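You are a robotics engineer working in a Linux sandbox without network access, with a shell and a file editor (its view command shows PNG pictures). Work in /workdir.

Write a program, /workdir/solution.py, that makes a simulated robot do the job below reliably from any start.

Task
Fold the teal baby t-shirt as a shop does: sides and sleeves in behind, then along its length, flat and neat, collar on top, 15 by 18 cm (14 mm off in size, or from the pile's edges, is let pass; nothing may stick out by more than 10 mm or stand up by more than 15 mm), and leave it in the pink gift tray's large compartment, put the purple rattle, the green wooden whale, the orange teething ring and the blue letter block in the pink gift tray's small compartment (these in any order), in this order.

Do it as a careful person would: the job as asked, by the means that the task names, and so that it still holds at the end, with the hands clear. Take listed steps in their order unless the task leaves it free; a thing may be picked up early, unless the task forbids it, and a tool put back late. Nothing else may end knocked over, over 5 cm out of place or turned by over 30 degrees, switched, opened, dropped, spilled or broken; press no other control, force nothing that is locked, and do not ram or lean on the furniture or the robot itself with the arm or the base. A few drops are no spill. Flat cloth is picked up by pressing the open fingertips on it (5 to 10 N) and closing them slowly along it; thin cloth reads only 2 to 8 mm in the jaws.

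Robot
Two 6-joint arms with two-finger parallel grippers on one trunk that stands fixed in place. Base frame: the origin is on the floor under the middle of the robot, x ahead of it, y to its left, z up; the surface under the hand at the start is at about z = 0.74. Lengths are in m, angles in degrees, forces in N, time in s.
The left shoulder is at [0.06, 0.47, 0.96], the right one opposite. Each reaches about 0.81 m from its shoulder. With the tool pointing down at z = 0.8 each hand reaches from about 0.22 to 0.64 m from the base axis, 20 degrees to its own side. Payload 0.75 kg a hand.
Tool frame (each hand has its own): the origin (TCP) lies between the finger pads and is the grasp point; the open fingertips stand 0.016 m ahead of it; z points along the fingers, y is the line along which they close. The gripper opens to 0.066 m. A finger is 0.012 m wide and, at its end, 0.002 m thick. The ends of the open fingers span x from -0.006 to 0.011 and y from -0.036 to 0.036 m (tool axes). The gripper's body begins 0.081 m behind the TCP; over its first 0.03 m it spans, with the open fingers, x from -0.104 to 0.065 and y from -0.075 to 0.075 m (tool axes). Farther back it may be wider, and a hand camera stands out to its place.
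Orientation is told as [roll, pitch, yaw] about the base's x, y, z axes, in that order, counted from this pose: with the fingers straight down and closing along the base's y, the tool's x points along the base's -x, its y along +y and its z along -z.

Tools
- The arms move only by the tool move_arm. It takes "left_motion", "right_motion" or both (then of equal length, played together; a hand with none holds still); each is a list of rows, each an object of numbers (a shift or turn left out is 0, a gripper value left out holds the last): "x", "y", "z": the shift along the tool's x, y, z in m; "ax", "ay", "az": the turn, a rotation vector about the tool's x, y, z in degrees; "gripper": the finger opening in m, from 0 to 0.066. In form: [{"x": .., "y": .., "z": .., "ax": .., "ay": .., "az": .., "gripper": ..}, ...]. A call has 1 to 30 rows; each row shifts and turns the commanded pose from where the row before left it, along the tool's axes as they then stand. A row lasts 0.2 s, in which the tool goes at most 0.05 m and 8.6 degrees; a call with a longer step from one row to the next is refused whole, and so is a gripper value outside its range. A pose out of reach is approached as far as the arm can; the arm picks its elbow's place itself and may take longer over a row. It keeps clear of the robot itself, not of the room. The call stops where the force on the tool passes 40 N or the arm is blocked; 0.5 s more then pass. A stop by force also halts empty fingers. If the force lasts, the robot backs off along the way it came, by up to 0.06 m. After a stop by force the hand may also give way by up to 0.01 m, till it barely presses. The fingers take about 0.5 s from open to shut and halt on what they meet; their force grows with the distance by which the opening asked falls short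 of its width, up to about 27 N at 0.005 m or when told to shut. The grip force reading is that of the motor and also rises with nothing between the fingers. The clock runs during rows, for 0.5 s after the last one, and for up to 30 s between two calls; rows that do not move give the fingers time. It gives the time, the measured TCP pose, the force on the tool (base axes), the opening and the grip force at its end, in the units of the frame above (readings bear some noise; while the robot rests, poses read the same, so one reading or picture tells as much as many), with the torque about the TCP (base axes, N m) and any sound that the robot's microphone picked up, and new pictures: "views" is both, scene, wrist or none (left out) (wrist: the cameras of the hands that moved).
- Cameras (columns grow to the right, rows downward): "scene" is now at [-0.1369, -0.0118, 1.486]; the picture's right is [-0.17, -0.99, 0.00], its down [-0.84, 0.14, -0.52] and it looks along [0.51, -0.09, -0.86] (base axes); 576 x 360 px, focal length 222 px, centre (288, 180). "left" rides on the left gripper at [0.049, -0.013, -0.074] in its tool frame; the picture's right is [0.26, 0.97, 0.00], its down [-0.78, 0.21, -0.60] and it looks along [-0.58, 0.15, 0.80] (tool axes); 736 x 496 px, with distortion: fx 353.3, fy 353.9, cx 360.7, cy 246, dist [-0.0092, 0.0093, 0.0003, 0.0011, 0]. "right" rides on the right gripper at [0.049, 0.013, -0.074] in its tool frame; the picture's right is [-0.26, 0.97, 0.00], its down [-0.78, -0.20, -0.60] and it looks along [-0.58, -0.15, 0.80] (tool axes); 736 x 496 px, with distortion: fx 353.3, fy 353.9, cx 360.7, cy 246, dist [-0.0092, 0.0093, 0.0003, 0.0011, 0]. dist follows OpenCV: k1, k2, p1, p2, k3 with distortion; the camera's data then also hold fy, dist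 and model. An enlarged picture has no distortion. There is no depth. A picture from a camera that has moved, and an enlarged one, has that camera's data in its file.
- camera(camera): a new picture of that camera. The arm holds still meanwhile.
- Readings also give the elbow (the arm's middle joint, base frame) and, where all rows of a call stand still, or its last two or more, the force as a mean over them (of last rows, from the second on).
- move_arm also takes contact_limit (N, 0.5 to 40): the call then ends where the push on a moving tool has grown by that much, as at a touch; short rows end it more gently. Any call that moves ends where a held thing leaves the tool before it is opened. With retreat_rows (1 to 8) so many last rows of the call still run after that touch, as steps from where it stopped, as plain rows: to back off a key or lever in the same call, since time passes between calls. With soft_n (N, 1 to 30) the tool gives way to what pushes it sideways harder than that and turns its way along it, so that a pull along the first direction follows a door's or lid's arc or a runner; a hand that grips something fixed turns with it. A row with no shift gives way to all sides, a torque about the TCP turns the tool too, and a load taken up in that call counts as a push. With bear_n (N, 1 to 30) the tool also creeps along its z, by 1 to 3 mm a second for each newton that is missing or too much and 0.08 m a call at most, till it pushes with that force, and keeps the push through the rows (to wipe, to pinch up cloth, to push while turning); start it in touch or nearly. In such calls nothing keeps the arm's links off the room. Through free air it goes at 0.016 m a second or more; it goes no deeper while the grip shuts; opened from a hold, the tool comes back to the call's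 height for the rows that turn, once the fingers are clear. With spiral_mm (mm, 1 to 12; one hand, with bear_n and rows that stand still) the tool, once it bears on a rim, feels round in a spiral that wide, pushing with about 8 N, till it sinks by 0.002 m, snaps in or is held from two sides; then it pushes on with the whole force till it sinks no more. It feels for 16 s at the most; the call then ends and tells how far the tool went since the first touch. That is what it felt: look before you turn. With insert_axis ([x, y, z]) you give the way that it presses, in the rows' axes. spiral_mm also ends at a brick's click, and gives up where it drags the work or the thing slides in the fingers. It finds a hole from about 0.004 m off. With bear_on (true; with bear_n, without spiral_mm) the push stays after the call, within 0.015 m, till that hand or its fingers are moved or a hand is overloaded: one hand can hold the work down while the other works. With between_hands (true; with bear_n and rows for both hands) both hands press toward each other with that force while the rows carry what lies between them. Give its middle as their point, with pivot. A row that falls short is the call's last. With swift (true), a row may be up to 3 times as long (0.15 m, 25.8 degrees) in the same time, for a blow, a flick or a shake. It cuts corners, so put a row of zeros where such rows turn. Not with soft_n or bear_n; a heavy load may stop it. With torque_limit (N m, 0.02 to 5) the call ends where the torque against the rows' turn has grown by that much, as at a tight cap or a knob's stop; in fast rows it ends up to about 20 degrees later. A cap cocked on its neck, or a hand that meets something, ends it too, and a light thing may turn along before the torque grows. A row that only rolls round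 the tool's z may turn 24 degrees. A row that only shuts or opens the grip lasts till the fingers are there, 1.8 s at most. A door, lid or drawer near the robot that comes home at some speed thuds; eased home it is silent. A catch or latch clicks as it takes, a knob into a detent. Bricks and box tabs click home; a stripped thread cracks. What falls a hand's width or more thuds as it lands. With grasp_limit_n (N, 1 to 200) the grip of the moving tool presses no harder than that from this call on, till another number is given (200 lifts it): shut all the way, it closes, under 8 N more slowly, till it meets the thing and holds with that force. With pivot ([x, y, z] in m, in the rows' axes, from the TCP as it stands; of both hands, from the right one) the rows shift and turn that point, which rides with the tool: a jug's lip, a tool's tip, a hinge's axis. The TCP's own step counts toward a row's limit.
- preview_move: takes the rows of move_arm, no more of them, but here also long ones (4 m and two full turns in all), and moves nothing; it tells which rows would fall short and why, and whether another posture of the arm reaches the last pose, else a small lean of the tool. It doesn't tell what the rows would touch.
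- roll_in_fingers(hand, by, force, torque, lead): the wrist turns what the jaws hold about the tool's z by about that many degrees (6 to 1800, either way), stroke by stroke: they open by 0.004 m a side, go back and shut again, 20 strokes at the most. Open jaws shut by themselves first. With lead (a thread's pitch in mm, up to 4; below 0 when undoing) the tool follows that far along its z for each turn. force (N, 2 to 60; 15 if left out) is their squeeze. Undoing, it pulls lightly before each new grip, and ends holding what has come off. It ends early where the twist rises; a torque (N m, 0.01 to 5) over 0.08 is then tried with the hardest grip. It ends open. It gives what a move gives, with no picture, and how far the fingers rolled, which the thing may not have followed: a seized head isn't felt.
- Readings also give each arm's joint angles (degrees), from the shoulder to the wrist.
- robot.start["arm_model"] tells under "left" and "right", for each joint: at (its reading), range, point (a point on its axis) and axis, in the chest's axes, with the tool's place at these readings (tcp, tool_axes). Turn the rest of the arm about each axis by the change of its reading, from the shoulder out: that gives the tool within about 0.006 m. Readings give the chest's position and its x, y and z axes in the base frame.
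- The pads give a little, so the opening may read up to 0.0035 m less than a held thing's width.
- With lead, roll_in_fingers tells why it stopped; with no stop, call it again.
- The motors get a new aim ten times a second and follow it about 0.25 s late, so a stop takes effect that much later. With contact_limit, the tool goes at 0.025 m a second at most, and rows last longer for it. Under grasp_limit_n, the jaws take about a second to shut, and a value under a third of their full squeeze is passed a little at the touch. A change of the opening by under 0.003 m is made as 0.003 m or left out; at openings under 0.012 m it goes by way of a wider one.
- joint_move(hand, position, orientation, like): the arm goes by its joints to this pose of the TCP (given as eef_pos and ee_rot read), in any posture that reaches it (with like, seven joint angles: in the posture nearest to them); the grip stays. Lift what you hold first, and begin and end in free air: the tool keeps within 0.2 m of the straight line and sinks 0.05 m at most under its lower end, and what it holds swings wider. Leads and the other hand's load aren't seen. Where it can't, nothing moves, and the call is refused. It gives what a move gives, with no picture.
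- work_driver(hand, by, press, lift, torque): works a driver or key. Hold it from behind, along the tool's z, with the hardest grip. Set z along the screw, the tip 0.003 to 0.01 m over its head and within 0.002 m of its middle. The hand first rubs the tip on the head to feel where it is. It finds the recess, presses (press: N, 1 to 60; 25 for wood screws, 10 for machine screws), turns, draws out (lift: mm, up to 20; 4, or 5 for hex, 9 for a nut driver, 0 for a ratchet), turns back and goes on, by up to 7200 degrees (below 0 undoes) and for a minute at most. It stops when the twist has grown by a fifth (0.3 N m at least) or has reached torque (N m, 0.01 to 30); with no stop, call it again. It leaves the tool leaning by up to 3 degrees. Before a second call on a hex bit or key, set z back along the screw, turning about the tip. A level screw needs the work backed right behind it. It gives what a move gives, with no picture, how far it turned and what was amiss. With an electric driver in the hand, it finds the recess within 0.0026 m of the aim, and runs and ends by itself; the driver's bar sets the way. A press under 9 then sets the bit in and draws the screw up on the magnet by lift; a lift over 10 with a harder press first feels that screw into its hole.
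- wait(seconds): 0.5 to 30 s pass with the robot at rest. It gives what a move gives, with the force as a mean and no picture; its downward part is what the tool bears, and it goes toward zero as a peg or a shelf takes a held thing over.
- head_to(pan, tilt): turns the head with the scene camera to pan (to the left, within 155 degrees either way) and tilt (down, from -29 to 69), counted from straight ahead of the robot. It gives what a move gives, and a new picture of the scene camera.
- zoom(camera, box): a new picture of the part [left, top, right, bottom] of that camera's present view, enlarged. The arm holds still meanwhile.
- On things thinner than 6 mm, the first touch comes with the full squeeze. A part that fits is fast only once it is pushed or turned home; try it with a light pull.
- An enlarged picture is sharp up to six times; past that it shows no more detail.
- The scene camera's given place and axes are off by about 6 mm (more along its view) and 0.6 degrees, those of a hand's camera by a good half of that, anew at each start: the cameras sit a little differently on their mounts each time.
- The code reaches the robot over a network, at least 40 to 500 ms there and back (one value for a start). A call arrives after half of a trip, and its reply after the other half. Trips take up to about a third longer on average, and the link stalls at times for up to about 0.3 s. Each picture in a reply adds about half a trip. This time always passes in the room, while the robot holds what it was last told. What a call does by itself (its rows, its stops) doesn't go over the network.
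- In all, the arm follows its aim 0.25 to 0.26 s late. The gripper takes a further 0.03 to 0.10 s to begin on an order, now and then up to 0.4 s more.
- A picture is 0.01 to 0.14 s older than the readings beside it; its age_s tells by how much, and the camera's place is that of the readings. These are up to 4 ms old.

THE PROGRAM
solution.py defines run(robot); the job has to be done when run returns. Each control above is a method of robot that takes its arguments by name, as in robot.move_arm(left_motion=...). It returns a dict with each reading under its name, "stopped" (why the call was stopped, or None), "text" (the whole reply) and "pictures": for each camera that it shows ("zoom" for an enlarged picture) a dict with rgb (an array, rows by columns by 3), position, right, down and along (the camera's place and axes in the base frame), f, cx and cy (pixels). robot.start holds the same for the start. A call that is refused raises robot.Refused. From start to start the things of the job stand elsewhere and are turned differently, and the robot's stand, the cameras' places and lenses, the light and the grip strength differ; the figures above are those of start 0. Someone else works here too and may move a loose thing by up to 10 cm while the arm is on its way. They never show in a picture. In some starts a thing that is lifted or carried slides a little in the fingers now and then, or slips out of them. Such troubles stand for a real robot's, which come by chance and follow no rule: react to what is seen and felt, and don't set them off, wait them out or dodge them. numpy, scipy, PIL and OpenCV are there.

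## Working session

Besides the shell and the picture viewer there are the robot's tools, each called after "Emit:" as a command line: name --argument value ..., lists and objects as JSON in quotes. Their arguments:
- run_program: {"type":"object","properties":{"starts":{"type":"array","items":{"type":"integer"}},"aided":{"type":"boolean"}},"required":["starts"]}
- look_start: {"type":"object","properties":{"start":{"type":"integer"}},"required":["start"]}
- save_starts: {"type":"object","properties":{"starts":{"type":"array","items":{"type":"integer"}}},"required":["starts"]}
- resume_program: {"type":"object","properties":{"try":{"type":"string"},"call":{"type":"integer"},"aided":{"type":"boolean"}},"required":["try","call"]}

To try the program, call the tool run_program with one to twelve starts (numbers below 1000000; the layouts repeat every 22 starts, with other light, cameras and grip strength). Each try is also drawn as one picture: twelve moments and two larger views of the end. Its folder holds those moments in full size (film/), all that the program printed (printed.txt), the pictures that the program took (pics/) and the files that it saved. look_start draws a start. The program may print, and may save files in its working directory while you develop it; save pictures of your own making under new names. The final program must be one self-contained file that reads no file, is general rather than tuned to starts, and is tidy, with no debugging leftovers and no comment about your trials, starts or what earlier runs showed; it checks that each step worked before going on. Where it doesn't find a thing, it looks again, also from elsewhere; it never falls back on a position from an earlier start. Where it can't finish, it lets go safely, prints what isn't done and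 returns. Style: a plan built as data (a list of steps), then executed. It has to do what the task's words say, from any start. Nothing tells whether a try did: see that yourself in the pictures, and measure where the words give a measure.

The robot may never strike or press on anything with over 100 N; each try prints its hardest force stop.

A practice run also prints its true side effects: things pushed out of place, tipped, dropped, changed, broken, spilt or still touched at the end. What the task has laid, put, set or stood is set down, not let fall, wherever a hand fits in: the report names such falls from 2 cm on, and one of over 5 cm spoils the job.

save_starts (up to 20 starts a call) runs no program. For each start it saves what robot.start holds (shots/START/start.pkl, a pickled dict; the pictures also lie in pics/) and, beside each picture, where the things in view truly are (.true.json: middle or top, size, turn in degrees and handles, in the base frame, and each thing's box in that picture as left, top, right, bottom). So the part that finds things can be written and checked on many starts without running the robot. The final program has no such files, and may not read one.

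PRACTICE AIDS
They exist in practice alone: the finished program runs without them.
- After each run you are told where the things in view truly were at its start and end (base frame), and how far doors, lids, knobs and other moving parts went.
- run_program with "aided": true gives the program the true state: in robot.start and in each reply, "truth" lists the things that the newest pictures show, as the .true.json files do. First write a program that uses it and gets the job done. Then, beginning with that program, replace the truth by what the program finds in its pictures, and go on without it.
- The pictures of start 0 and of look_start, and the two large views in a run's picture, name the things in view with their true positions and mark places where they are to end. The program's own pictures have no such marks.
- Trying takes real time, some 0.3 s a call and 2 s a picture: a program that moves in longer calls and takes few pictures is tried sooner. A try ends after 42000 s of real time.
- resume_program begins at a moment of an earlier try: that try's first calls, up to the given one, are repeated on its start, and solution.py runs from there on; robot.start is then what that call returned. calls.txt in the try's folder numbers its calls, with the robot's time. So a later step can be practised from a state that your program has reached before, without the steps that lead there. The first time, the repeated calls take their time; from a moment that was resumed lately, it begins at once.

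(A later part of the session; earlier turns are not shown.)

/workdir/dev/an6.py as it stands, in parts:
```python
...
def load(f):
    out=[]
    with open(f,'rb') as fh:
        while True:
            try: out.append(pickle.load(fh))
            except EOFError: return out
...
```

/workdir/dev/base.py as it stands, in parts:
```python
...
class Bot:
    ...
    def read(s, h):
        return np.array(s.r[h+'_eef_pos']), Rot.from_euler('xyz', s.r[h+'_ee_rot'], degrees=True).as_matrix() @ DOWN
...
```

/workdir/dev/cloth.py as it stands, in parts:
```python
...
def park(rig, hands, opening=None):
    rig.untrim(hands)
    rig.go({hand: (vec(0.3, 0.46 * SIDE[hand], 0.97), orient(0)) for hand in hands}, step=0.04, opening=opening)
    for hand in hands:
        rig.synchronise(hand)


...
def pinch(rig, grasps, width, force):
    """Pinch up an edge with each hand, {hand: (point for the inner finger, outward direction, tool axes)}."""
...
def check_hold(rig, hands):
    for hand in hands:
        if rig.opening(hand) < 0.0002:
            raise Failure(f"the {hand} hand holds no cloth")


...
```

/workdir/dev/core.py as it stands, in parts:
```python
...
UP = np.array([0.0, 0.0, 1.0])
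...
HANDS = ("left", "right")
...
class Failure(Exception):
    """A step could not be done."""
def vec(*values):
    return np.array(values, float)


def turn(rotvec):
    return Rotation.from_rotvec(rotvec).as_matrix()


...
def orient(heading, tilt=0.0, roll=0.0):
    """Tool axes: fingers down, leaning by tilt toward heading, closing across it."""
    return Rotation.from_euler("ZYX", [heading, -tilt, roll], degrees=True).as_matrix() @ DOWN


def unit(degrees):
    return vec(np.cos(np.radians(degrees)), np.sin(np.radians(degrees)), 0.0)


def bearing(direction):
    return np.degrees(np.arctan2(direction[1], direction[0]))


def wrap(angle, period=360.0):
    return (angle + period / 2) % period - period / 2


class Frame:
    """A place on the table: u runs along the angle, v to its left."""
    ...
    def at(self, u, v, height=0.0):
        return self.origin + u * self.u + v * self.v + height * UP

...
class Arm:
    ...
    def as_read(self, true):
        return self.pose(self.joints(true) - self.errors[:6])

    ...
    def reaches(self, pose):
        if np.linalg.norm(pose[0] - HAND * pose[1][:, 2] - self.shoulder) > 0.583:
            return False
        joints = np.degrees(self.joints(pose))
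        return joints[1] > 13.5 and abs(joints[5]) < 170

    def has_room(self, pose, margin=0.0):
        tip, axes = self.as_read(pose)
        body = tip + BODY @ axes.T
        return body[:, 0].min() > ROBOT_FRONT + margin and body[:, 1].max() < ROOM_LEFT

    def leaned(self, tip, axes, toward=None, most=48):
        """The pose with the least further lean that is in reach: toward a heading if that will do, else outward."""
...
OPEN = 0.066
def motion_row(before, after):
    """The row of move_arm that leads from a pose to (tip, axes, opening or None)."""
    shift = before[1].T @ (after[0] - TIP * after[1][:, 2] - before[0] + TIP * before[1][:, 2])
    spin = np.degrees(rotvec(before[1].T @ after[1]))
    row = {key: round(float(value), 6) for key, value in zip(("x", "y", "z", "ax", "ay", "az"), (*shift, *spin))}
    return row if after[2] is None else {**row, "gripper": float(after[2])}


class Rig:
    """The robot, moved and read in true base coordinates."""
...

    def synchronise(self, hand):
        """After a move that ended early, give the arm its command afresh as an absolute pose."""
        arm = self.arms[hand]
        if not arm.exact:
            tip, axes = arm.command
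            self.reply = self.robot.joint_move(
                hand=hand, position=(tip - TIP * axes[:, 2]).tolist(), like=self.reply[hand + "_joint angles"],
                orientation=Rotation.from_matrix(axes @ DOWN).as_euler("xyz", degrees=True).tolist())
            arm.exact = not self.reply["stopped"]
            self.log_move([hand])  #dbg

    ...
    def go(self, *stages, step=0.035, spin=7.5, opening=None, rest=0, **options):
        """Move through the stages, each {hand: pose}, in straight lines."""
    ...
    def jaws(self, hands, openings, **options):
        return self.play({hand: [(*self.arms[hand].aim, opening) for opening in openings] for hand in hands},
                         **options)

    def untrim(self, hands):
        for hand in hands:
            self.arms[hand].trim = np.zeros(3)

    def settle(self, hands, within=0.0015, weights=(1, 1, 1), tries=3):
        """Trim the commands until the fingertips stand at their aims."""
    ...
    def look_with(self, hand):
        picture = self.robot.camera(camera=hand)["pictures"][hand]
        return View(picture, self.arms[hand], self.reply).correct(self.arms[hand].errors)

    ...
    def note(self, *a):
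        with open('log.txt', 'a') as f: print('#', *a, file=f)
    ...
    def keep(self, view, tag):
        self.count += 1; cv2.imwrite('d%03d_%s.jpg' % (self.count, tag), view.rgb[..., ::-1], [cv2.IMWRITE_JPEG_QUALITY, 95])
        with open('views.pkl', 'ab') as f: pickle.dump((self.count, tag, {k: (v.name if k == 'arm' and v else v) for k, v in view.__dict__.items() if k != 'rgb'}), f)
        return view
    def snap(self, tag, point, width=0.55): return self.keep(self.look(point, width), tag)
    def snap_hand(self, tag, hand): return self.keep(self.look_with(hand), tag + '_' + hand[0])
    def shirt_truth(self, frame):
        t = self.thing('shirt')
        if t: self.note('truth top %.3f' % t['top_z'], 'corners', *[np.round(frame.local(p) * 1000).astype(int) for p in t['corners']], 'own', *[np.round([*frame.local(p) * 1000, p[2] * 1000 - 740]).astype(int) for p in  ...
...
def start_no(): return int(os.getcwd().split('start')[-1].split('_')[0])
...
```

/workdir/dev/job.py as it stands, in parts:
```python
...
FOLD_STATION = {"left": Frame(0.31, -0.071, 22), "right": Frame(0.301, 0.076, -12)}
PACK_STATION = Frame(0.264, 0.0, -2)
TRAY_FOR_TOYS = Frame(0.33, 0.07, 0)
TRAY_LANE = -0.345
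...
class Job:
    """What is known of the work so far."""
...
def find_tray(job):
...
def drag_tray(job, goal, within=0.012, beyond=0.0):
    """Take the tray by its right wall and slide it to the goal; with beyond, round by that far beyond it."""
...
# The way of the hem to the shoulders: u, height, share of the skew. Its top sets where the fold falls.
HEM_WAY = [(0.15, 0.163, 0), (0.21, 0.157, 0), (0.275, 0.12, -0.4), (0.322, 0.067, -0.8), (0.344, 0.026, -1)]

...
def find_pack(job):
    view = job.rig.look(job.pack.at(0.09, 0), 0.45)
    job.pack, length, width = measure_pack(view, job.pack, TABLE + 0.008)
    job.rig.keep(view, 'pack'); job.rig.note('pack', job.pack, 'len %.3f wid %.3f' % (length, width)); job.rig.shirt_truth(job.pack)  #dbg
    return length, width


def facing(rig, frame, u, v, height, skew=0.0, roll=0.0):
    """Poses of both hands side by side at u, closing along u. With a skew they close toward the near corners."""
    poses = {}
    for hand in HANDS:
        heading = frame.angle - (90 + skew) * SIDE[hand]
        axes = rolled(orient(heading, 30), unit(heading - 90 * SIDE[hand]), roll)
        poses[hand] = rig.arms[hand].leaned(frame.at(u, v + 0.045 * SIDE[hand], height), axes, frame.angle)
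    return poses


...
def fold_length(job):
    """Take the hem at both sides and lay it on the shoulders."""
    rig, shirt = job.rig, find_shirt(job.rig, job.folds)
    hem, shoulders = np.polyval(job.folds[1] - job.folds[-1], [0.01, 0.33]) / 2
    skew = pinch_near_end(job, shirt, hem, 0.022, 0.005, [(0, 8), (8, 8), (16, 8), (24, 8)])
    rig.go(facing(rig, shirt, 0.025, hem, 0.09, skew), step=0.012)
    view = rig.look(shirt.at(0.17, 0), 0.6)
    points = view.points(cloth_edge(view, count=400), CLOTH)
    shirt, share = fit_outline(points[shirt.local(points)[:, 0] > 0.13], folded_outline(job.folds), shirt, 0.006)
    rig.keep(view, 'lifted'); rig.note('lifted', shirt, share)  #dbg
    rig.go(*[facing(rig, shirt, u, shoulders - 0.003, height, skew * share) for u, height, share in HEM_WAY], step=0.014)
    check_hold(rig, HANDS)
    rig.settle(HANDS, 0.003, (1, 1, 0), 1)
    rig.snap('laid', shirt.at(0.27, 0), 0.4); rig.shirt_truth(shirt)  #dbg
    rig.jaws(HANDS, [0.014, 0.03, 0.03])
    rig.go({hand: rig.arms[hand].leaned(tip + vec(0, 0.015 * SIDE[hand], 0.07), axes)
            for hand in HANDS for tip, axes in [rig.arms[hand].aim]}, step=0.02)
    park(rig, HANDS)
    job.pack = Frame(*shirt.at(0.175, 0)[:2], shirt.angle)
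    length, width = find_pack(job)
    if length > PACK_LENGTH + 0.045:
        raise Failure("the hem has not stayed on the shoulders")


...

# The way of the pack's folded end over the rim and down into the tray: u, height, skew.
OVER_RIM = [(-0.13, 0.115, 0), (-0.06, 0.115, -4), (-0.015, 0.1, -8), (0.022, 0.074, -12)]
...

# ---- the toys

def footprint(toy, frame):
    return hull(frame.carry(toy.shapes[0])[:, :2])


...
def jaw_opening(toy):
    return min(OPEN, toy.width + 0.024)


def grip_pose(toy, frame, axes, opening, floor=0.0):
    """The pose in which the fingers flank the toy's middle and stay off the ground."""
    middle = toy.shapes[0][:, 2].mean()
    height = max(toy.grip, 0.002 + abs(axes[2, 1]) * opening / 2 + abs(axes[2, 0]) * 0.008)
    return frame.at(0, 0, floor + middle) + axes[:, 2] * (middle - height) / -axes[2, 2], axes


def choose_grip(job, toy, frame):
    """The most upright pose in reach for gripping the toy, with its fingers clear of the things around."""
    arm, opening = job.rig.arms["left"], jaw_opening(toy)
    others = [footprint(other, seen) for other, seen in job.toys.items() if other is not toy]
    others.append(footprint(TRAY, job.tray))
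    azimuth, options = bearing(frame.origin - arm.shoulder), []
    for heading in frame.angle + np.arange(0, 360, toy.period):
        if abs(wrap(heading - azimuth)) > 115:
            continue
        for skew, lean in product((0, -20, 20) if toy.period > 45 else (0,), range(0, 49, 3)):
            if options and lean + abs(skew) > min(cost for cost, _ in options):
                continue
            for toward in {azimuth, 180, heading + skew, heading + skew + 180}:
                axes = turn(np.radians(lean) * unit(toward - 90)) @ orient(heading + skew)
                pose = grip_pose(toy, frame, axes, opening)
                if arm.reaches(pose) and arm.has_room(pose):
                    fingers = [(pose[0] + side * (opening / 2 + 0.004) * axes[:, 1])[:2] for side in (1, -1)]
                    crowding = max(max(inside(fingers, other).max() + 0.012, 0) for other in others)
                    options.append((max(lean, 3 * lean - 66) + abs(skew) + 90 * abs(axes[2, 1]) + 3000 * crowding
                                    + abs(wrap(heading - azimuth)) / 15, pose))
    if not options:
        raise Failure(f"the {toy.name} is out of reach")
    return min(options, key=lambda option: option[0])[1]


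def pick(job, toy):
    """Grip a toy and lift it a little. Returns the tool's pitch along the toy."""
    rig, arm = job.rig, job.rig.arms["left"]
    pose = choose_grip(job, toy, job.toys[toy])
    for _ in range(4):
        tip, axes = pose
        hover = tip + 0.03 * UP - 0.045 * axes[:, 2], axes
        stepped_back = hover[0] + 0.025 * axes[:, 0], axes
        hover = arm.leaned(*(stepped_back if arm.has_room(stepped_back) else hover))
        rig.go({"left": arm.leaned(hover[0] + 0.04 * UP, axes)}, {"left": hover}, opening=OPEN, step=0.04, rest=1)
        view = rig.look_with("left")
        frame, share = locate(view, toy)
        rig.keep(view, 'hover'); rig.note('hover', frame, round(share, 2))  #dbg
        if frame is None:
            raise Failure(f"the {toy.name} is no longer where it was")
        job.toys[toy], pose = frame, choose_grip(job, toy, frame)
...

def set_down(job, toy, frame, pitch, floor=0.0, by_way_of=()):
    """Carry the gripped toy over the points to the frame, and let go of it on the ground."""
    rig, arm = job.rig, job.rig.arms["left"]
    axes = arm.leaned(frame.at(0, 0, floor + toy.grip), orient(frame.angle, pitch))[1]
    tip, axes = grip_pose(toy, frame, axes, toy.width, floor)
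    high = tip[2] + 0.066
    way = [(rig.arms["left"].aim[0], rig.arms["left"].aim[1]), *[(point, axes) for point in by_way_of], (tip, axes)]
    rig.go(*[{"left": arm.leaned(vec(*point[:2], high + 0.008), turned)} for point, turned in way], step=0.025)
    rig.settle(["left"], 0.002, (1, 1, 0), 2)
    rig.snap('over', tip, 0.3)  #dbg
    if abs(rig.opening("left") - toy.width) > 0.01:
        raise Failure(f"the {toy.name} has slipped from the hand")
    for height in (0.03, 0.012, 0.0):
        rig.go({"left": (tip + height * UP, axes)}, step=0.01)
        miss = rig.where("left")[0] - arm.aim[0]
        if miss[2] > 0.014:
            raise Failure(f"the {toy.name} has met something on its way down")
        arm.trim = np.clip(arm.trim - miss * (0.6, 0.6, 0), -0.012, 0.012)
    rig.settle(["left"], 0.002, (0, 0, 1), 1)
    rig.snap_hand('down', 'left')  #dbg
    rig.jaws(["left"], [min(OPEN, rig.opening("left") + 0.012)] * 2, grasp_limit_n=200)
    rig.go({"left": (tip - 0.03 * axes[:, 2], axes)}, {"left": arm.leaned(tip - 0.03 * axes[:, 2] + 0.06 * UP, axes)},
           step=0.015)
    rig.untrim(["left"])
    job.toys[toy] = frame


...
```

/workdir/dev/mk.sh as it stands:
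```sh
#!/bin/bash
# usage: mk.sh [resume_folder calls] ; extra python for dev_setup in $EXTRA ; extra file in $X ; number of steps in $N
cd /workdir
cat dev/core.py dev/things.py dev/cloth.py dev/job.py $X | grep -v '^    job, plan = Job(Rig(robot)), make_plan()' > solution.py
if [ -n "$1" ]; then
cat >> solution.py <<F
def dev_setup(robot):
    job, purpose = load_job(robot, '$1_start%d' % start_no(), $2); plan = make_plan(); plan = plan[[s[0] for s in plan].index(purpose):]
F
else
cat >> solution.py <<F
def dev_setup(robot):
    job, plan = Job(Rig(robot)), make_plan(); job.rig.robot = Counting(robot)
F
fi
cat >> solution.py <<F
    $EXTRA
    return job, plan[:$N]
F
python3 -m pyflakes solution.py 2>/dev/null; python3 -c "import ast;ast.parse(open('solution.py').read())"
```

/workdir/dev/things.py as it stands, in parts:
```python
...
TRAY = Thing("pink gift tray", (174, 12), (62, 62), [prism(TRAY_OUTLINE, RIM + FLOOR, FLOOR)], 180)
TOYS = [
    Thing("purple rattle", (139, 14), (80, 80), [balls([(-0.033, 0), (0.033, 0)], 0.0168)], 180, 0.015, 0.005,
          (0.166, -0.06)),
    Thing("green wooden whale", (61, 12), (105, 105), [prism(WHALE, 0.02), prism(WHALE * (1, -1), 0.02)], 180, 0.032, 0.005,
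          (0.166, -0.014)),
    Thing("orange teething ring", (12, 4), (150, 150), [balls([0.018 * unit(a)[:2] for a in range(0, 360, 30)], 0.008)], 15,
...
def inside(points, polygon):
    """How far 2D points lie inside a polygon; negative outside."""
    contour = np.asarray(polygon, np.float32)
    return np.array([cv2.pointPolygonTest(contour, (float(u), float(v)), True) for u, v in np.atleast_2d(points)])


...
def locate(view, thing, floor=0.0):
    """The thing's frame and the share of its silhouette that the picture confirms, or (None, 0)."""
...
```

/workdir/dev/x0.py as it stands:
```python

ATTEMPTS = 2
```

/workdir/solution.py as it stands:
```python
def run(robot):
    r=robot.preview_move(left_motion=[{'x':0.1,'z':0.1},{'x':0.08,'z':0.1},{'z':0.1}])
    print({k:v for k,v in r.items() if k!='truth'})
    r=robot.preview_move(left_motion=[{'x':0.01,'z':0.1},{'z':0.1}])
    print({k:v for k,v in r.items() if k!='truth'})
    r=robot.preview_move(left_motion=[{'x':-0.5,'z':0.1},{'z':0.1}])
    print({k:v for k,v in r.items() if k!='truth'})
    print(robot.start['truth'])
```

```bash
cd /workdir && cp dev/job.py dev/job_032.py && python3 - <<'E'
import re
s=open('dev/job.py').read()
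s=s.replace('''PACK_STATION = Frame(0.264, 0.0, -2)
''','''PACK_STATION = Frame(0.25, 0.105, -4)
TRAY_FOR_SHIRT = Frame(0.335, -0.145, 0)
''')
s=s.replace('''HEM_WAY = [(0.15, 0.163, 0), (0.21, 0.157, 0), (0.275, 0.12, -0.4), (0.322, 0.067, -0.8), (0.344, 0.026, -1)]''',
'''HEM_WAY = [(0.15, 0.15, 0), (0.21, 0.141, 0), (0.27, 0.105, -0.4), (0.31, 0.06, -0.8), (0.332, 0.026, -1)]''')
s=s.replace('shoulders - 0.003','shoulders - 0.002')
s=s.replace('''def facing(rig, frame, u, v, height, skew=0.0, roll=0.0):''','''def facing(rig, frame, u, v, height, skew=0.0, roll=0.0, level=False):''')
s=s.replace('''height), axes, frame.angle)
    return poses''','''height), axes,
                                            heading if level else frame.angle)
    return poses''')
a=s.index("# The way of the pack's folded end"); b=s.index("# ---- the toys")
s=s[:a]+'''# The way of the pack's open end up from the table, and down into the tray: u, height.
WAY_UP = [(0.15, 0.05), (0.125, 0.11), (0.12, 0.17), (0.135, 0.235)]
WAY_DOWN = [(0.088, 0.155), (0.06, 0.132), (0.02, 0.108), (-0.02, 0.075), (-0.048, 0.045), (-0.058, 0.026)]


def lay_in(job):
    """Lift the pack by its open end, set its fold down in the tray and lay it over, with the collar on top."""
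    rig = job.rig
    drag_tray(job, TRAY_FOR_SHIRT)
    length, _ = find_pack(job)
    pack, tray, depth = job.pack, job.tray, P['depth'] + 0.003 * job.attempt
    pinch(rig, {hand: (tip, pack.u, axes) for hand, (tip, axes)
                in facing(rig, pack, length + 0.002 - depth, 0, 0.007, 0, -P['roll'], True).items()}, depth + 0.003, 7)
    rig.snap('pinched', pack.at(0.1, 0), 0.4); rig.shirt_truth(pack)  #dbg
    rig.go(*[facing(rig, pack, u, 0, height, level=True) for u, height in WAY_UP[:2]], step=0.012)
    rig.snap('half', pack.at(0.1, 0, 0.05), 0.45); rig.shirt_truth(pack); rig.snap_hand('half', 'left')  #dbg
    rig.go(*[facing(rig, pack, u, 0, height, level=True) for u, height in WAY_UP[2:]], step=0.014)
    rig.snap('hang', pack.at(0.13, 0, 0.12), 0.45); rig.shirt_truth(pack)  #dbg
    check_hold(rig, HANDS)
    rig.go(facing(rig, tray, 0.085, 0, WAY_UP[-1][1], level=True), step=0.018)
    rig.settle(HANDS, 0.003, (1, 1, 0), 1)
    rig.snap('rim', tray.at(0.08, 0, 0.1), 0.45); rig.shirt_truth(tray)  #dbg
    rig.go(*[facing(rig, tray, u, 0, height, level=True) for u, height in WAY_DOWN[:3]], step=0.012)
    rig.snap('lean', tray.at(0.04, 0, 0.05), 0.45); rig.shirt_truth(tray)  #dbg
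    rig.go(*[facing(rig, tray, u, 0, height, level=True) for u, height in WAY_DOWN[3:]], step=0.012)
    rig.settle(HANDS, 0.003, (1, 1, 0), 1)
    rig.snap('in', tray.at(0, 0), 0.4); rig.shirt_truth(tray)  #dbg
    u, height = WAY_DOWN[-1]
    rig.jaws(HANDS, [0.014, 0.03, 0.03])
    rig.untrim(HANDS)
    rig.go(*[facing(rig, tray, u - back, 0, up, level=True) for back, up in ((0.006, 0.06), (0.006, 0.13))], step=0.012)
    park(rig, HANDS)
#dbg{
    tray = find_tray(job)
    rig.snap('done', tray.at(0, 0), 0.35); rig.shirt_truth(tray)
#dbg}


'''+s[b:]
a=s.index("def choose_grip"); b=s.index("def set_down")
s=s[:a]+'''def choose_grip(job, toy, frame):
    """The most upright pose in reach for gripping the toy, with its fingers clear of the things around."""
    arm, opening = job.rig.arms["left"], jaw_opening(toy)
    others = [footprint(other, seen) for other, seen in job.toys.items() if other is not toy]
    others.append(footprint(TRAY, job.tray))
    azimuth, options = bearing(frame.origin - arm.shoulder), []
    for heading, skew, lean in product(frame.angle + np.arange(0, 360, toy.period),
                                       (0, -20, 20) if toy.period > 45 else (0,), range(0, 49, 3)):
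        twist = abs(wrap(heading - azimuth))
        for toward in {azimuth, 180, heading + skew, heading + skew + 180} if twist < 115 else ():
            axes = turn(np.radians(lean) * unit(toward - 90)) @ orient(heading + skew)
            pose = grip_pose(toy, frame, axes, opening)
            fingers = [(pose[0] + side * (opening / 2 + 0.004) * axes[:, 1])[:2] for side in (1, -1)]
            crowding = max(max(inside(fingers, other).max() + 0.012, 0) for other in others)
            options.append((max(lean, 3 * lean - 66) + abs(skew) + 90 * abs(axes[2, 1]) + 3000 * crowding + twist / 15,
                            pose))
    for _, pose in sorted(options, key=lambda option: option[0]):
        if arm.reaches(pose) and arm.has_room(pose) and job.rig.can_reach("left", pose):
            return pose
    raise Failure(f"the {toy.name} is out of reach")


def pick(job, toy):
    """Grip a toy and lift it a little. Returns the tool's pitch along the toy."""
    rig, arm = job.rig, job.rig.arms["left"]
    pose = choose_grip(job, toy, job.toys[toy])
    for _ in range(4):
        tip, axes = pose
        hover = tip + 0.03 * UP - 0.045 * axes[:, 2] + 0.025 * axes[:, 0]
        while hover[0] < OVERHANG + 0.03 or not arm.has_room((hover, axes), -0.03):
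            hover = hover + (0.005, -0.002, 0)
        rig.go({"left": arm.leaned(hover + 0.04 * UP, axes)}, {"left": arm.leaned(hover, axes)},
               opening=OPEN, step=0.04, rest=1)
        view = rig.look_with("left")
        frame, share = locate(view, toy)
        rig.keep(view, 'hover'); rig.note('hover', frame, round(share, 2))  #dbg
        if frame is None:
            raise Failure(f"the {toy.name} is no longer where it was")
        job.toys[toy], pose = frame, choose_grip(job, toy, frame)
        if share > 0.6 and np.linalg.norm(pose[0] - tip) < 0.015:
            break
    tip, axes = pose
    rig.note('grip lean', rig.lean(axes), 'roll %.0f' % np.degrees(axes[2, 1]))  #dbg
    rig.go({"left": (tip - 0.04 * axes[:, 2], axes)}, opening=jaw_opening(toy), step=0.02)
    rig.settle(["left"], 0.002, (1, 1, 0), 1)
    rig.go({"left": pose}, step=0.008)
    rig.settle(["left"], 0.003, tries=1)
    rig.jaws(["left"], [toy.width + 0.006, 0.0, 0.0], grasp_limit_n=20)
    rig.untrim(["left"])
    tip = tip + vec(max(OVERHANG + 0.01 - footprint(toy, frame)[:, 0].min(), 0), 0, 0)
    rig.go(*[{"left": arm.leaned(tip + height * UP, axes)} for height in (0.004, 0.03)], step=0.015)
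    rig.snap_hand('held', 'left')  #dbg
    if abs(rig.opening("left") - toy.width) > 0.01:
        raise Failure(f"the hand has missed the {toy.name}")
    return np.degrees(np.arcsin(-axes[2, 0]))


'''+s[b:]
s=s.replace('''def footprint(toy, frame):''','''OVERHANG = 0.19     # up to this x the robot's front overhangs the table


def footprint(toy, frame):''')
open('dev/job.py','w').write(s)
c=open('dev/core.py').read()
c=c.replace('''    def synchronise(self, hand):''','''    def can_reach(self, hand, pose):
        """Whether the robot itself finds the pose in reach and clear of its body, with a little to spare."""
        arm = self.arms[hand]
        row = motion_row(arm.command, (*arm.as_read((pose[0] - (0.004, 0, 0), pose[1])), None))
        return "short" not in self.robot.preview_move(**{hand + "_motion": [row]})["text"]

    def synchronise(self, hand):''')
open('dev/core.py','w').write(c)
open('dev/x0.py','w').write('''
ATTEMPTS = 2
P = {12: dict(depth=0.034, roll=8), 1: dict(depth=0.034, roll=14), 9: dict(depth=0.042, roll=8), 20: dict(depth=0.042, roll=13),
     3: dict(depth=0.034, roll=11), 7: dict(depth=0.028, roll=14), 16: dict(depth=0.038, roll=11), 5: dict(depth=0.038, roll=16)}[start_no()]
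''')
E
X=dev/x0.py N=99 EXTRA='pass' dev/mk.sh; python3 - <<'E'
import os,pickle,numpy as np,time
os.makedirs('/workdir/tmp/000_start12',exist_ok=True); os.chdir('/workdir/tmp/000_start12')
G={}; exec(open('/workdir/solution.py').read(),G); globals().update(G)
for s in (12,1,9,20,3,7,16,5):
    st=pickle.load(open('/workdir/shots/%d/start.pkl'%s,'rb'))
    class R: start=st
    rig=Rig(R)
    L=lambda ps:[rig.lean(p[1]) for p in ps.values()]
    print(s, rig.arms['left'].shoulder.round(3), L(facing(rig,PACK_STATION,0.16,0,0.007,0,-14,True)), [L(facing(rig,PACK_STATION,u,0,h,level=True)) for u,h in WAY_UP], [L(facing(rig,TRAY_FOR_SHIRT,u,0,h,level=True)) for u,h in [(0.085,0.235)]+WAY_DOWN], [a.has_room(p) for a,p in zip(rig.arms.values(),facing(rig,TRAY_FOR_SHIRT,-0.064,0,0.03,level=True).values())])
rig.can_reach=lambda *a:True
job=Job(rig); job.tray=TRAY_FOR_TOYS; job.toys={t:Frame(0.3+0.1*i,0.33,30) for i,t in enumerate(TOYS)}
for t in TOYS:
    t0=time.time(); p=choose_grip(job,t,job.toys[t]); print(rig.lean(p[1]),time.time()-t0)
E
```

```text
12 [0.06 0.47 0.96] [33, 33] [[30, 30], [30, 30], [30, 30], [30, 30]] [[43, 30], [37, 30], [30, 30], [30, 30], [30, 30], [30, 30], [30, 30]] [np.True_, np.True_]
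1 [0.06 0.47 0.96] [33, 33] [[30, 30], [30, 30], [30, 30], [30, 30]] [[43, 30], [37, 30], [30, 30], [30, 30], [30, 30], [30, 30], [30, 30]] [np.True_, np.True_]
9 [0.06 0.47 0.96] [33, 33] [[30, 30], [30, 30], [30, 30], [30, 30]] [[43, 30], [37, 30], [30, 30], [30, 30], [30, 30], [30, 30], [30, 30]] [np.True_, np.True_]
20 [0.06 0.47 0.96] [33, 33] [[30, 30], [30, 30], [30, 30], [30, 30]] [[43, 30], [37, 30], [30, 30], [30, 30], [30, 30], [30, 30], [30, 30]] [np.True_, np.True_]
3 [0.06 0.47 0.96] [33, 33] [[30, 30], [30, 30], [30, 30], [30, 30]] [[43, 30], [37, 30], [30, 30], [30, 30], [30, 30], [30, 30], [30, 30]] [np.True_, np.True_]
7 [0.06 0.47 0.96] [33, 33] [[30, 30], [30, 30], [30, 30], [30, 30]] [[43, 30], [37, 30], [30, 30], [30, 30], [30, 30], [30, 30], [30, 30]] [np.True_, np.True_]
16 [0.06 0.47 0.96] [33, 33] [[30, 30], [30, 30], [30, 30], [30, 30]] [[43, 30], [37, 30], [30, 30], [30, 30], [30, 30], [30, 30], [30, 30]] [np.True_, np.True_]
5 [0.06 0.47 0.96] [33, 33] [[30, 30], [30, 30], [30, 30], [30, 30]] [[43, 30], [37, 30], [30, 30], [30, 30], [30, 30], [30, 30], [30, 30]] [np.True_, np.True_]
0 0.012744665145874023
0 0.011278867721557617
0 0.05402088165283203
0 0.022072553634643555
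```

```bash
cd /workdir && python3 - <<'E'
s=open('dev/job.py').read()
s=s.replace('''        hover = tip + 0.03 * UP - 0.045 * axes[:, 2] + 0.025 * axes[:, 0]
        while hover[0] < OVERHANG + 0.03 or not arm.has_room((hover, axes), -0.03):
            hover = hover + (0.005, -0.002, 0)
''','''        hover = tip + 0.03 * UP - 0.045 * axes[:, 2]
        if arm.has_room((hover + 0.025 * axes[:, 0], axes)):
            hover = hover + 0.025 * axes[:, 0]
        hover[0] = max(hover[0], OVERHANG + 0.03)
''')
open('dev/job.py','w').write(s)
E
X=dev/x0.py N=99 EXTRA='pass' dev/mk.sh
```

```text
(no output)
```

Emit:
run_program --starts '[12,1,9,20,3,7,16,5]' --aided true

```text
start 12: the program ran to its end; ended at 632 s after 390 calls; force stops 0; side effects: none; picture: runs/034_start12/film.png
truly, at the start (base frame, m): pink gift tray's large compartment top [0.311, -0.317, 0.744], turned -88.0 degrees; teal baby t-shirt middle [0.383, 0.025, 0.742], its own corners (two of the hem, then the upper outer ends) [[0.19, -0.095, 0.742], [0.212, 0.173, 0.744], [0.487, 0.226, 0.743], [0.453, -0.191, 0.743]], the middle of its top edge [0.543, 0.012, 0.742], 100% lying open; purple rattle middle [0.208, 0.323, 0.756], turned 126.0 degrees; pink gift tray's small compartment top [0.477, -0.312, 0.744], turned -88.0 degrees; green wooden whale middle [0.553, 0.354, 0.75], turned 71.0 degrees; orange teething ring middle [0.371, 0.267, 0.748], turned 24.0 degrees; blue letter block middle [0.387, 0.432, 0.758], turned -52.0 degrees; pink gift tray middle [0.369, -0.315, 0.765], turned -88.0 degrees; green puzzle box middle [0.34, -0.755, 0.758], turned -93.0 degrees; orange jacks box middle [0.44, -0.765, 0.755], turned -83.0 degrees; blue marble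 box middle [0.24, -0.755, 0.758], turned -85.0 degrees
truly, at the end (base frame, m): pink gift tray's large compartment top [0.305, -0.317, 0.744], turned -88.0 degrees; teal baby t-shirt middle [0.328, -0.253, 0.77], its own corners (two of the hem, then the upper outer ends) [[0.248, -0.362, 0.763], [0.233, -0.314, 0.759], [0.406, -0.211, 0.795], [0.32, -0.176, 0.77]], the middle of its top edge [0.375, -0.152, 0.742], 35% lying open; purple rattle middle [0.481, -0.365, 0.76], turned -173.0 degrees; pink gift tray's small compartment top [0.472, -0.31, 0.744], turned -88.0 degrees; green wooden whale middle [0.458, -0.303, 0.754], turned 7.0 degrees; orange teething ring middle [0.438, -0.245, 0.752], turned 66.0 degrees; blue letter block middle [0.49, -0.248, 0.762], turned -80.0 degrees; pink gift tray middle [0.364, -0.315, 0.765], turned -88.0 degrees; green puzzle box middle [0.34, -0.755, 0.758], turned -93.0 degrees; blue marble box middle [0.24, -0.755, 0.758], turned -85.0 degrees; orange jacks box middle [0.44, -0.765, 0.755], turned -83.0 degrees
Done.

start 1: the program ran to its end; ended at 577 s after 380 calls; force stops 0; side effects: none; picture: runs/034_start1/film.png
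truly, at the start (base frame, m): pink gift tray's large compartment top [0.423, -0.335, 0.744], turned -97.0 degrees; teal baby t-shirt middle [0.382, 0.014, 0.742], its own corners (two of the hem, then the upper outer ends) [[0.208, -0.132, 0.742], [0.192, 0.137, 0.745], [0.456, 0.228, 0.743], [0.482, -0.189, 0.743]], the middle of its top edge [0.542, 0.024, 0.742], 100% lying open; purple rattle middle [0.27, 0.326, 0.756], turned -88.0 degrees; pink gift tray's small compartment top [0.588, -0.356, 0.744], turned -97.0 degrees; green wooden whale middle [0.506, 0.343, 0.75], turned 159.0 degrees; orange teething ring middle [0.348, 0.274, 0.748], turned 103.0 degrees; blue letter block middle [0.479, 0.502, 0.758], turned 92.0 degrees
truly, at the end (base frame, m): pink gift tray's large compartment top [0.422, -0.342, 0.744], turned -96.0 degrees; teal baby t-shirt middle [0.455, -0.289, 0.767], its own corners (two of the hem, then the upper outer ends) [[0.39, -0.429, 0.761], [0.332, -0.313, 0.759], [0.539, -0.27, 0.795], [0.46, -0.219, 0.78]], the middle of its top edge [0.516, -0.202, 0.742], 37% lying open; purple rattle middle [0.582, -0.427, 0.76], turned -9.0 degrees; pink gift tray's small compartment top [0.587, -0.36, 0.744], turned -96.0 degrees; green wooden whale middle [0.591, -0.372, 0.754], turned 176.0 degrees; orange teething ring middle [0.564, -0.291, 0.752], turned 147.0 degrees; blue letter block middle [0.338, -0.372, 0.765], turned 178.0 degrees; pink gift tray middle [0.48, -0.348, 0.765], turned -96.0 degrees; green puzzle box middle [0.34, -0.755, 0.758], turned -93.0 degrees; blue marble box middle [0.24, -0.755, 0.758], turned -85.0 degrees; orange jacks box middle [0.44, -0.765, 0.755], turned -83.0 degrees
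Trying to put the blue letter block in the small compartment: the left hand does not reach its place
Trying to put the tray back: the right hand does not reach its place
Done.

start 9: the program ran to its end; ended at 503 s after 336 calls; force stops 0; side effects: none; picture: runs/034_start9/film.png
truly, at the start (base frame, m): pink gift tray's large compartment top [0.401, -0.326, 0.744], turned -83.0 degrees; teal baby t-shirt middle [0.44, 0.016, 0.742], its own corners (two of the hem, then the upper outer ends) [[0.269, -0.133, 0.742], [0.247, 0.136, 0.744], [0.51, 0.232, 0.743], [0.544, -0.185, 0.743]], the middle of its top edge [0.6, 0.029, 0.742], 100% lying open; purple rattle middle [0.343, 0.42, 0.756], turned -158.0 degrees; pink gift tray's small compartment top [0.566, -0.307, 0.744], turned -83.0 degrees; green wooden whale middle [0.596, 0.315, 0.75], turned 97.0 degrees; orange teething ring middle [0.291, 0.305, 0.748], turned 179.0 degrees; blue letter block middle [0.442, 0.527, 0.758], turned 35.0 degrees; pink gift tray middle [0.458, -0.319, 0.765], turned -83.0 degrees
truly, at the end (base frame, m): pink gift tray's large compartment top [0.397, -0.332, 0.744], turned -80.0 degrees; teal baby t-shirt middle [0.407, -0.356, 0.763], its own corners (two of the hem, then the upper outer ends) [[0.337, -0.378, 0.762], [0.326, -0.324, 0.761], [0.406, -0.404, 0.772], [0.404, -0.317, 0.783]], the middle of its top edge [0.354, -0.359, 0.762], 24% lying open; purple rattle middle [0.572, -0.368, 0.76], turned -172.0 degrees; pink gift tray's small compartment top [0.56, -0.302, 0.744], turned -80.0 degrees; green wooden whale middle [0.568, -0.317, 0.754], turned -171.0 degrees; orange teething ring middle [0.527, -0.264, 0.752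], turned -140.0 degrees; blue letter block middle [0.582, -0.251, 0.762], turned 10.0 degrees; pink gift tray middle [0.454, -0.322, 0.765], turned -80.0 degrees; blue marble box middle [0.29, -0.755, 0.758], turned -85.0 degrees; green puzzle box middle [0.39, -0.755, 0.758], turned -93.0 degrees; orange jacks box middle [0.49, -0.765, 0.755], turned -83.0 degrees
Done.

start 20: the program ran to its end; ended at 523 s after 344 calls; force stops 0; side effects: none; picture: runs/034_start20/film.png
truly, at the start (base frame, m): pink gift tray's large compartment top [0.459, -0.365, 0.744], turned -80.0 degrees; teal baby t-shirt middle [0.425, 0.047, 0.742], its own corners (two of the hem, then the upper outer ends) [[0.243, -0.088, 0.742], [0.242, 0.181, 0.745], [0.512, 0.256, 0.743], [0.513, -0.162, 0.743]], the middle of its top edge [0.585, 0.048, 0.742], 100% lying open; purple rattle middle [0.355, 0.336, 0.756], turned -110.0 degrees; pink gift tray's small compartment top [0.623, -0.336, 0.744], turned -80.0 degrees; green wooden whale middle [0.688, 0.338, 0.75], turned -13.0 degrees; orange teething ring middle [0.568, 0.304, 0.748], turned -52.0 degrees; blue letter block middle [0.447, 0.427, 0.758], turned -73.0 degrees; pink gift tray middle [0.516, -0.355, 0.765], turned -80.0 degrees
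truly, at the end (base frame, m): pink gift tray's large compartment top [0.461, -0.369, 0.744], turned -78.0 degrees; teal baby t-shirt middle [0.472, -0.303, 0.771], its own corners (two of the hem, then the upper outer ends) [[0.428, -0.418, 0.783], [0.408, -0.335, 0.77], [0.541, -0.245, 0.794], [0.453, -0.238, 0.78]], the middle of its top edge [0.504, -0.197, 0.742], 36% lying open; purple rattle middle [0.638, -0.398, 0.76], turned 10.0 degrees; pink gift tray's small compartment top [0.624, -0.335, 0.744], turned -78.0 degrees; green wooden whale middle [0.606, -0.355, 0.754], turned 18.0 degrees; orange teething ring middle [0.586, -0.295, 0.752], turned -26.0 degrees; blue letter block middle [0.637, -0.281, 0.762], turned -78.0 degrees; pink gift tray middle [0.518, -0.357, 0.765], turned -78.0 degrees; blue marble box middle [0.34, -0.755, 0.758], turned -85.0 degrees; green puzzle box middle [0.44, -0.755, 0.758], turned -93.0 degrees
Done.

start 3: the program ran to its end; ended at 478 s after 365 calls; force stops 0; side effects: none; picture: runs/034_start3/film.png
truly, at the start (base frame, m): pink gift tray's large compartment top [0.445, -0.353, 0.744], turned -101.0 degrees; teal baby t-shirt middle [0.45, 0.045, 0.742], its own corners (two of the hem, then the upper outer ends) [[0.263, -0.083, 0.742], [0.273, 0.186, 0.745], [0.545, 0.25, 0.743], [0.53, -0.168, 0.743]], the middle of its top edge [0.61, 0.039, 0.742], 100% lying open; purple rattle middle [0.383, 0.471, 0.756], turned 67.0 degrees; pink gift tray's small compartment top [0.608, -0.386, 0.744], turned -101.0 degrees; green wooden whale middle [0.536, 0.299, 0.75], turned -32.0 degrees; orange teething ring middle [0.386, 0.292, 0.748], turned -120.0 degrees; blue letter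 block middle [0.549, 0.408, 0.758], turned 83.0 degrees
truly, at the end (base frame, m): pink gift tray's large compartment top [0.443, -0.358, 0.744], turned -99.0 degrees; teal baby t-shirt middle [0.456, -0.388, 0.762], its own corners (two of the hem, then the upper outer ends) [[0.374, -0.371, 0.755], [0.381, -0.319, 0.762], [0.436, -0.423, 0.769], [0.473, -0.331, 0.776]], the middle of its top edge [0.408, -0.437, 0.768], 26% lying open; purple rattle middle [0.598, -0.453, 0.76], turned -12.0 degrees; pink gift tray's small compartment top [0.608, -0.384, 0.744], turned -99.0 degrees; green wooden whale middle [0.592, -0.399, 0.754], turned -9.0 degrees; orange teething ring middle [0.588, -0.338, 0.752], turned -98.0 degrees; blue letter block middle [0.645, -0.341, 0.762], turned 81.0 degrees; pink gift tray middle [0.501, -0.367, 0.765], turned -99.0 degrees; blue marble box middle [0.34, -0.755, 0.758], turned -85.0 degrees; green puzzle box middle [0.44, -0.755, 0.758], turned -93.0 degrees
Trying to lay the shirt in the large compartment: stopped in row 6 (right hand): the held thing left the tool
Done.

start 7: the program ran to its end; ended at 436 s after 339 calls; force stops 0; side effects: none; picture: runs/034_start7/film.png
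truly, at the start (base frame, m): pink gift tray's large compartment top [0.426, -0.319, 0.744], turned -100.0 degrees; teal baby t-shirt middle [0.432, 0.022, 0.742], its own corners (two of the hem, then the upper outer ends) [[0.241, -0.1, 0.742], [0.259, 0.168, 0.745], [0.533, 0.224, 0.743], [0.505, -0.193, 0.743]], the middle of its top edge [0.592, 0.011, 0.742], 100% lying open; purple rattle middle [0.317, 0.301, 0.756], turned -83.0 degrees; pink gift tray's small compartment top [0.59, -0.349, 0.744], turned -100.0 degrees; green wooden whale middle [0.488, 0.393, 0.75], turned 81.0 degrees; orange teething ring middle [0.408, 0.258, 0.748], turned -81.0 degrees; blue letter block middle [0.399, 0.455, 0.758], turned -31.0 degrees
truly, at the end (base frame, m): pink gift tray's large compartment top [0.423, -0.327, 0.744], turned -98.0 degrees; teal baby t-shirt middle [0.486, -0.243, 0.769], its own corners (two of the hem, then the upper outer ends) [[0.433, -0.407, 0.758], [0.406, -0.284, 0.765], [0.491, -0.219, 0.754], [0.558, -0.173, 0.754]], the middle of its top edge [0.546, -0.152, 0.742], 39% lying open; purple rattle middle [0.582, -0.415, 0.76], turned -9.0 degrees; pink gift tray's small compartment top [0.588, -0.351, 0.744], turned -98.0 degrees; green wooden whale middle [0.57, -0.366, 0.754], turned -4.0 degrees; orange teething ring middle [0.564, -0.302, 0.752], turned -80.0 degrees; blue letter block middle [0.623, -0.308, 0.762], turned -7.0 degrees; pink gift tray middle [0.48, -0.336, 0.765], turned -98.0 degrees; blue marble box middle [0.29, -0.755, 0.758], turned -85.0 degrees; green puzzle box middle [0.39, -0.755, 0.758], turned -93.0 degrees; orange jacks box middle [0.49, -0.765, 0.755], turned -83.0 degrees
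Done.

start 16: the program ran to its end; ended at 494 s after 344 calls; force stops 0; side effects: none; picture: runs/034_start16/film.png
truly, at the start (base frame, m): pink gift tray's large compartment top [0.46, -0.307, 0.744], turned -83.0 degrees; teal baby t-shirt middle [0.457, 0.075, 0.742], its own corners (two of the hem, then the upper outer ends) [[0.274, -0.059, 0.742], [0.275, 0.21, 0.745], [0.545, 0.284, 0.743], [0.544, -0.134, 0.743]], the middle of its top edge [0.617, 0.074, 0.742], 100% lying open; purple rattle middle [0.286, 0.327, 0.756], turned 103.0 degrees; pink gift tray's small compartment top [0.626, -0.287, 0.744], turned -83.0 degrees; green wooden whale middle [0.585, 0.291, 0.75], turned -78.0 degrees; orange teething ring middle [0.406, 0.321, 0.748], turned 100.0 degrees; blue letter block middle [0.253, 0.442, 0.758], turned 146.0 degrees; pink gift tray middle [0.518, -0.3, 0.765], turned -83.0 degrees
truly, at the end (base frame, m): pink gift tray's large compartment top [0.46, -0.308, 0.744], turned -82.0 degrees; teal baby t-shirt middle [0.48, -0.327, 0.762], its own corners (two of the hem, then the upper outer ends) [[0.402, -0.34, 0.754], [0.384, -0.299, 0.764], [0.485, -0.376, 0.769], [0.459, -0.278, 0.769]], the middle of its top edge [0.46, -0.384, 0.776], 27% lying open; purple rattle middle [0.636, -0.35, 0.76], turned -173.0 degrees; pink gift tray's small compartment top [0.625, -0.283, 0.744], turned -82.0 degrees; green wooden whale middle [0.614, -0.304, 0.754], turned 14.0 degrees; orange teething ring middle [0.592, -0.247, 0.752], turned 135.0 degrees; blue letter block middle [0.646, -0.234, 0.762], turned -172.0 degrees; blue marble box middle [0.29, -0.705, 0.758], turned -85.0 degrees; green puzzle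 box middle [0.39, -0.705, 0.758], turned -93.0 degrees; pink gift tray middle [0.518, -0.299, 0.765], turned -82.0 degrees; orange jacks box middle [0.49, -0.715, 0.755], turned -83.0 degrees; red domino box middle [0.295, -0.825, 0.757], turned -87.0 degrees; yellow crayon box middle [0.395, -0.825, 0.751], turned -94.0 degrees
Done.

start 5: the program ran to its end; ended at 470 s after 337 calls; force stops 0; side effects: none; picture: runs/034_start5/film.png
truly, at the start (base frame, m): pink gift tray's large compartment top [0.441, -0.309, 0.744], turned -86.0 degrees; teal baby t-shirt middle [0.445, 0.076, 0.742], its own corners (two of the hem, then the upper outer ends) [[0.251, -0.041, 0.742], [0.276, 0.227, 0.745], [0.551, 0.277, 0.743], [0.513, -0.14, 0.743]], the middle of its top edge [0.605, 0.062, 0.742], 100% lying open; purple rattle middle [0.303, 0.299, 0.756], turned 17.0 degrees; pink gift tray's small compartment top [0.607, -0.297, 0.744], turned -86.0 degrees; green wooden whale middle [0.445, 0.378, 0.75], turned -2.0 degrees; orange teething ring middle [0.365, 0.396, 0.748], turned -88.0 degrees; blue letter block middle [0.32, 0.459, 0.758], turned 94.0 degrees
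truly, at the end (base frame, m): pink gift tray's large compartment top [0.442, -0.308, 0.744], turned -85.0 degrees; teal baby t-shirt middle [0.474, -0.235, 0.77], its own corners (two of the hem, then the upper outer ends) [[0.406, -0.358, 0.779], [0.378, -0.301, 0.757], [0.52, -0.194, 0.772], [0.576, -0.188, 0.768]], the middle of its top edge [0.518, -0.117, 0.744], 38% lying open; purple rattle middle [0.615, -0.356, 0.76], turned 3.0 degrees; pink gift tray's small compartment top [0.608, -0.294, 0.744], turned -85.0 degrees; green wooden whale middle [0.596, -0.318, 0.754], turned 7.0 degrees; orange teething ring middle [0.577, -0.256, 0.752], turned -69.0 degrees; blue letter block middle [0.638, -0.244, 0.762], turned 94.0 degrees; blue marble box middle [0.29, -0.705, 0.758], turned -85.0 degrees; pink gift tray middle [0.501, -0.303, 0.765], turned -85.0 degrees; green puzzle box middle [0.39, -0.705, 0.758], turned -93.0 degrees; orange jacks box middle [0.49, -0.715, 0.755], turned -83.0 degrees; red domino box middle [0.295, -0.825, 0.757], turned -87.0 degrees; yellow crayon box middle [0.395, -0.825, 0.751], turned -94.0 degrees
Done.
```

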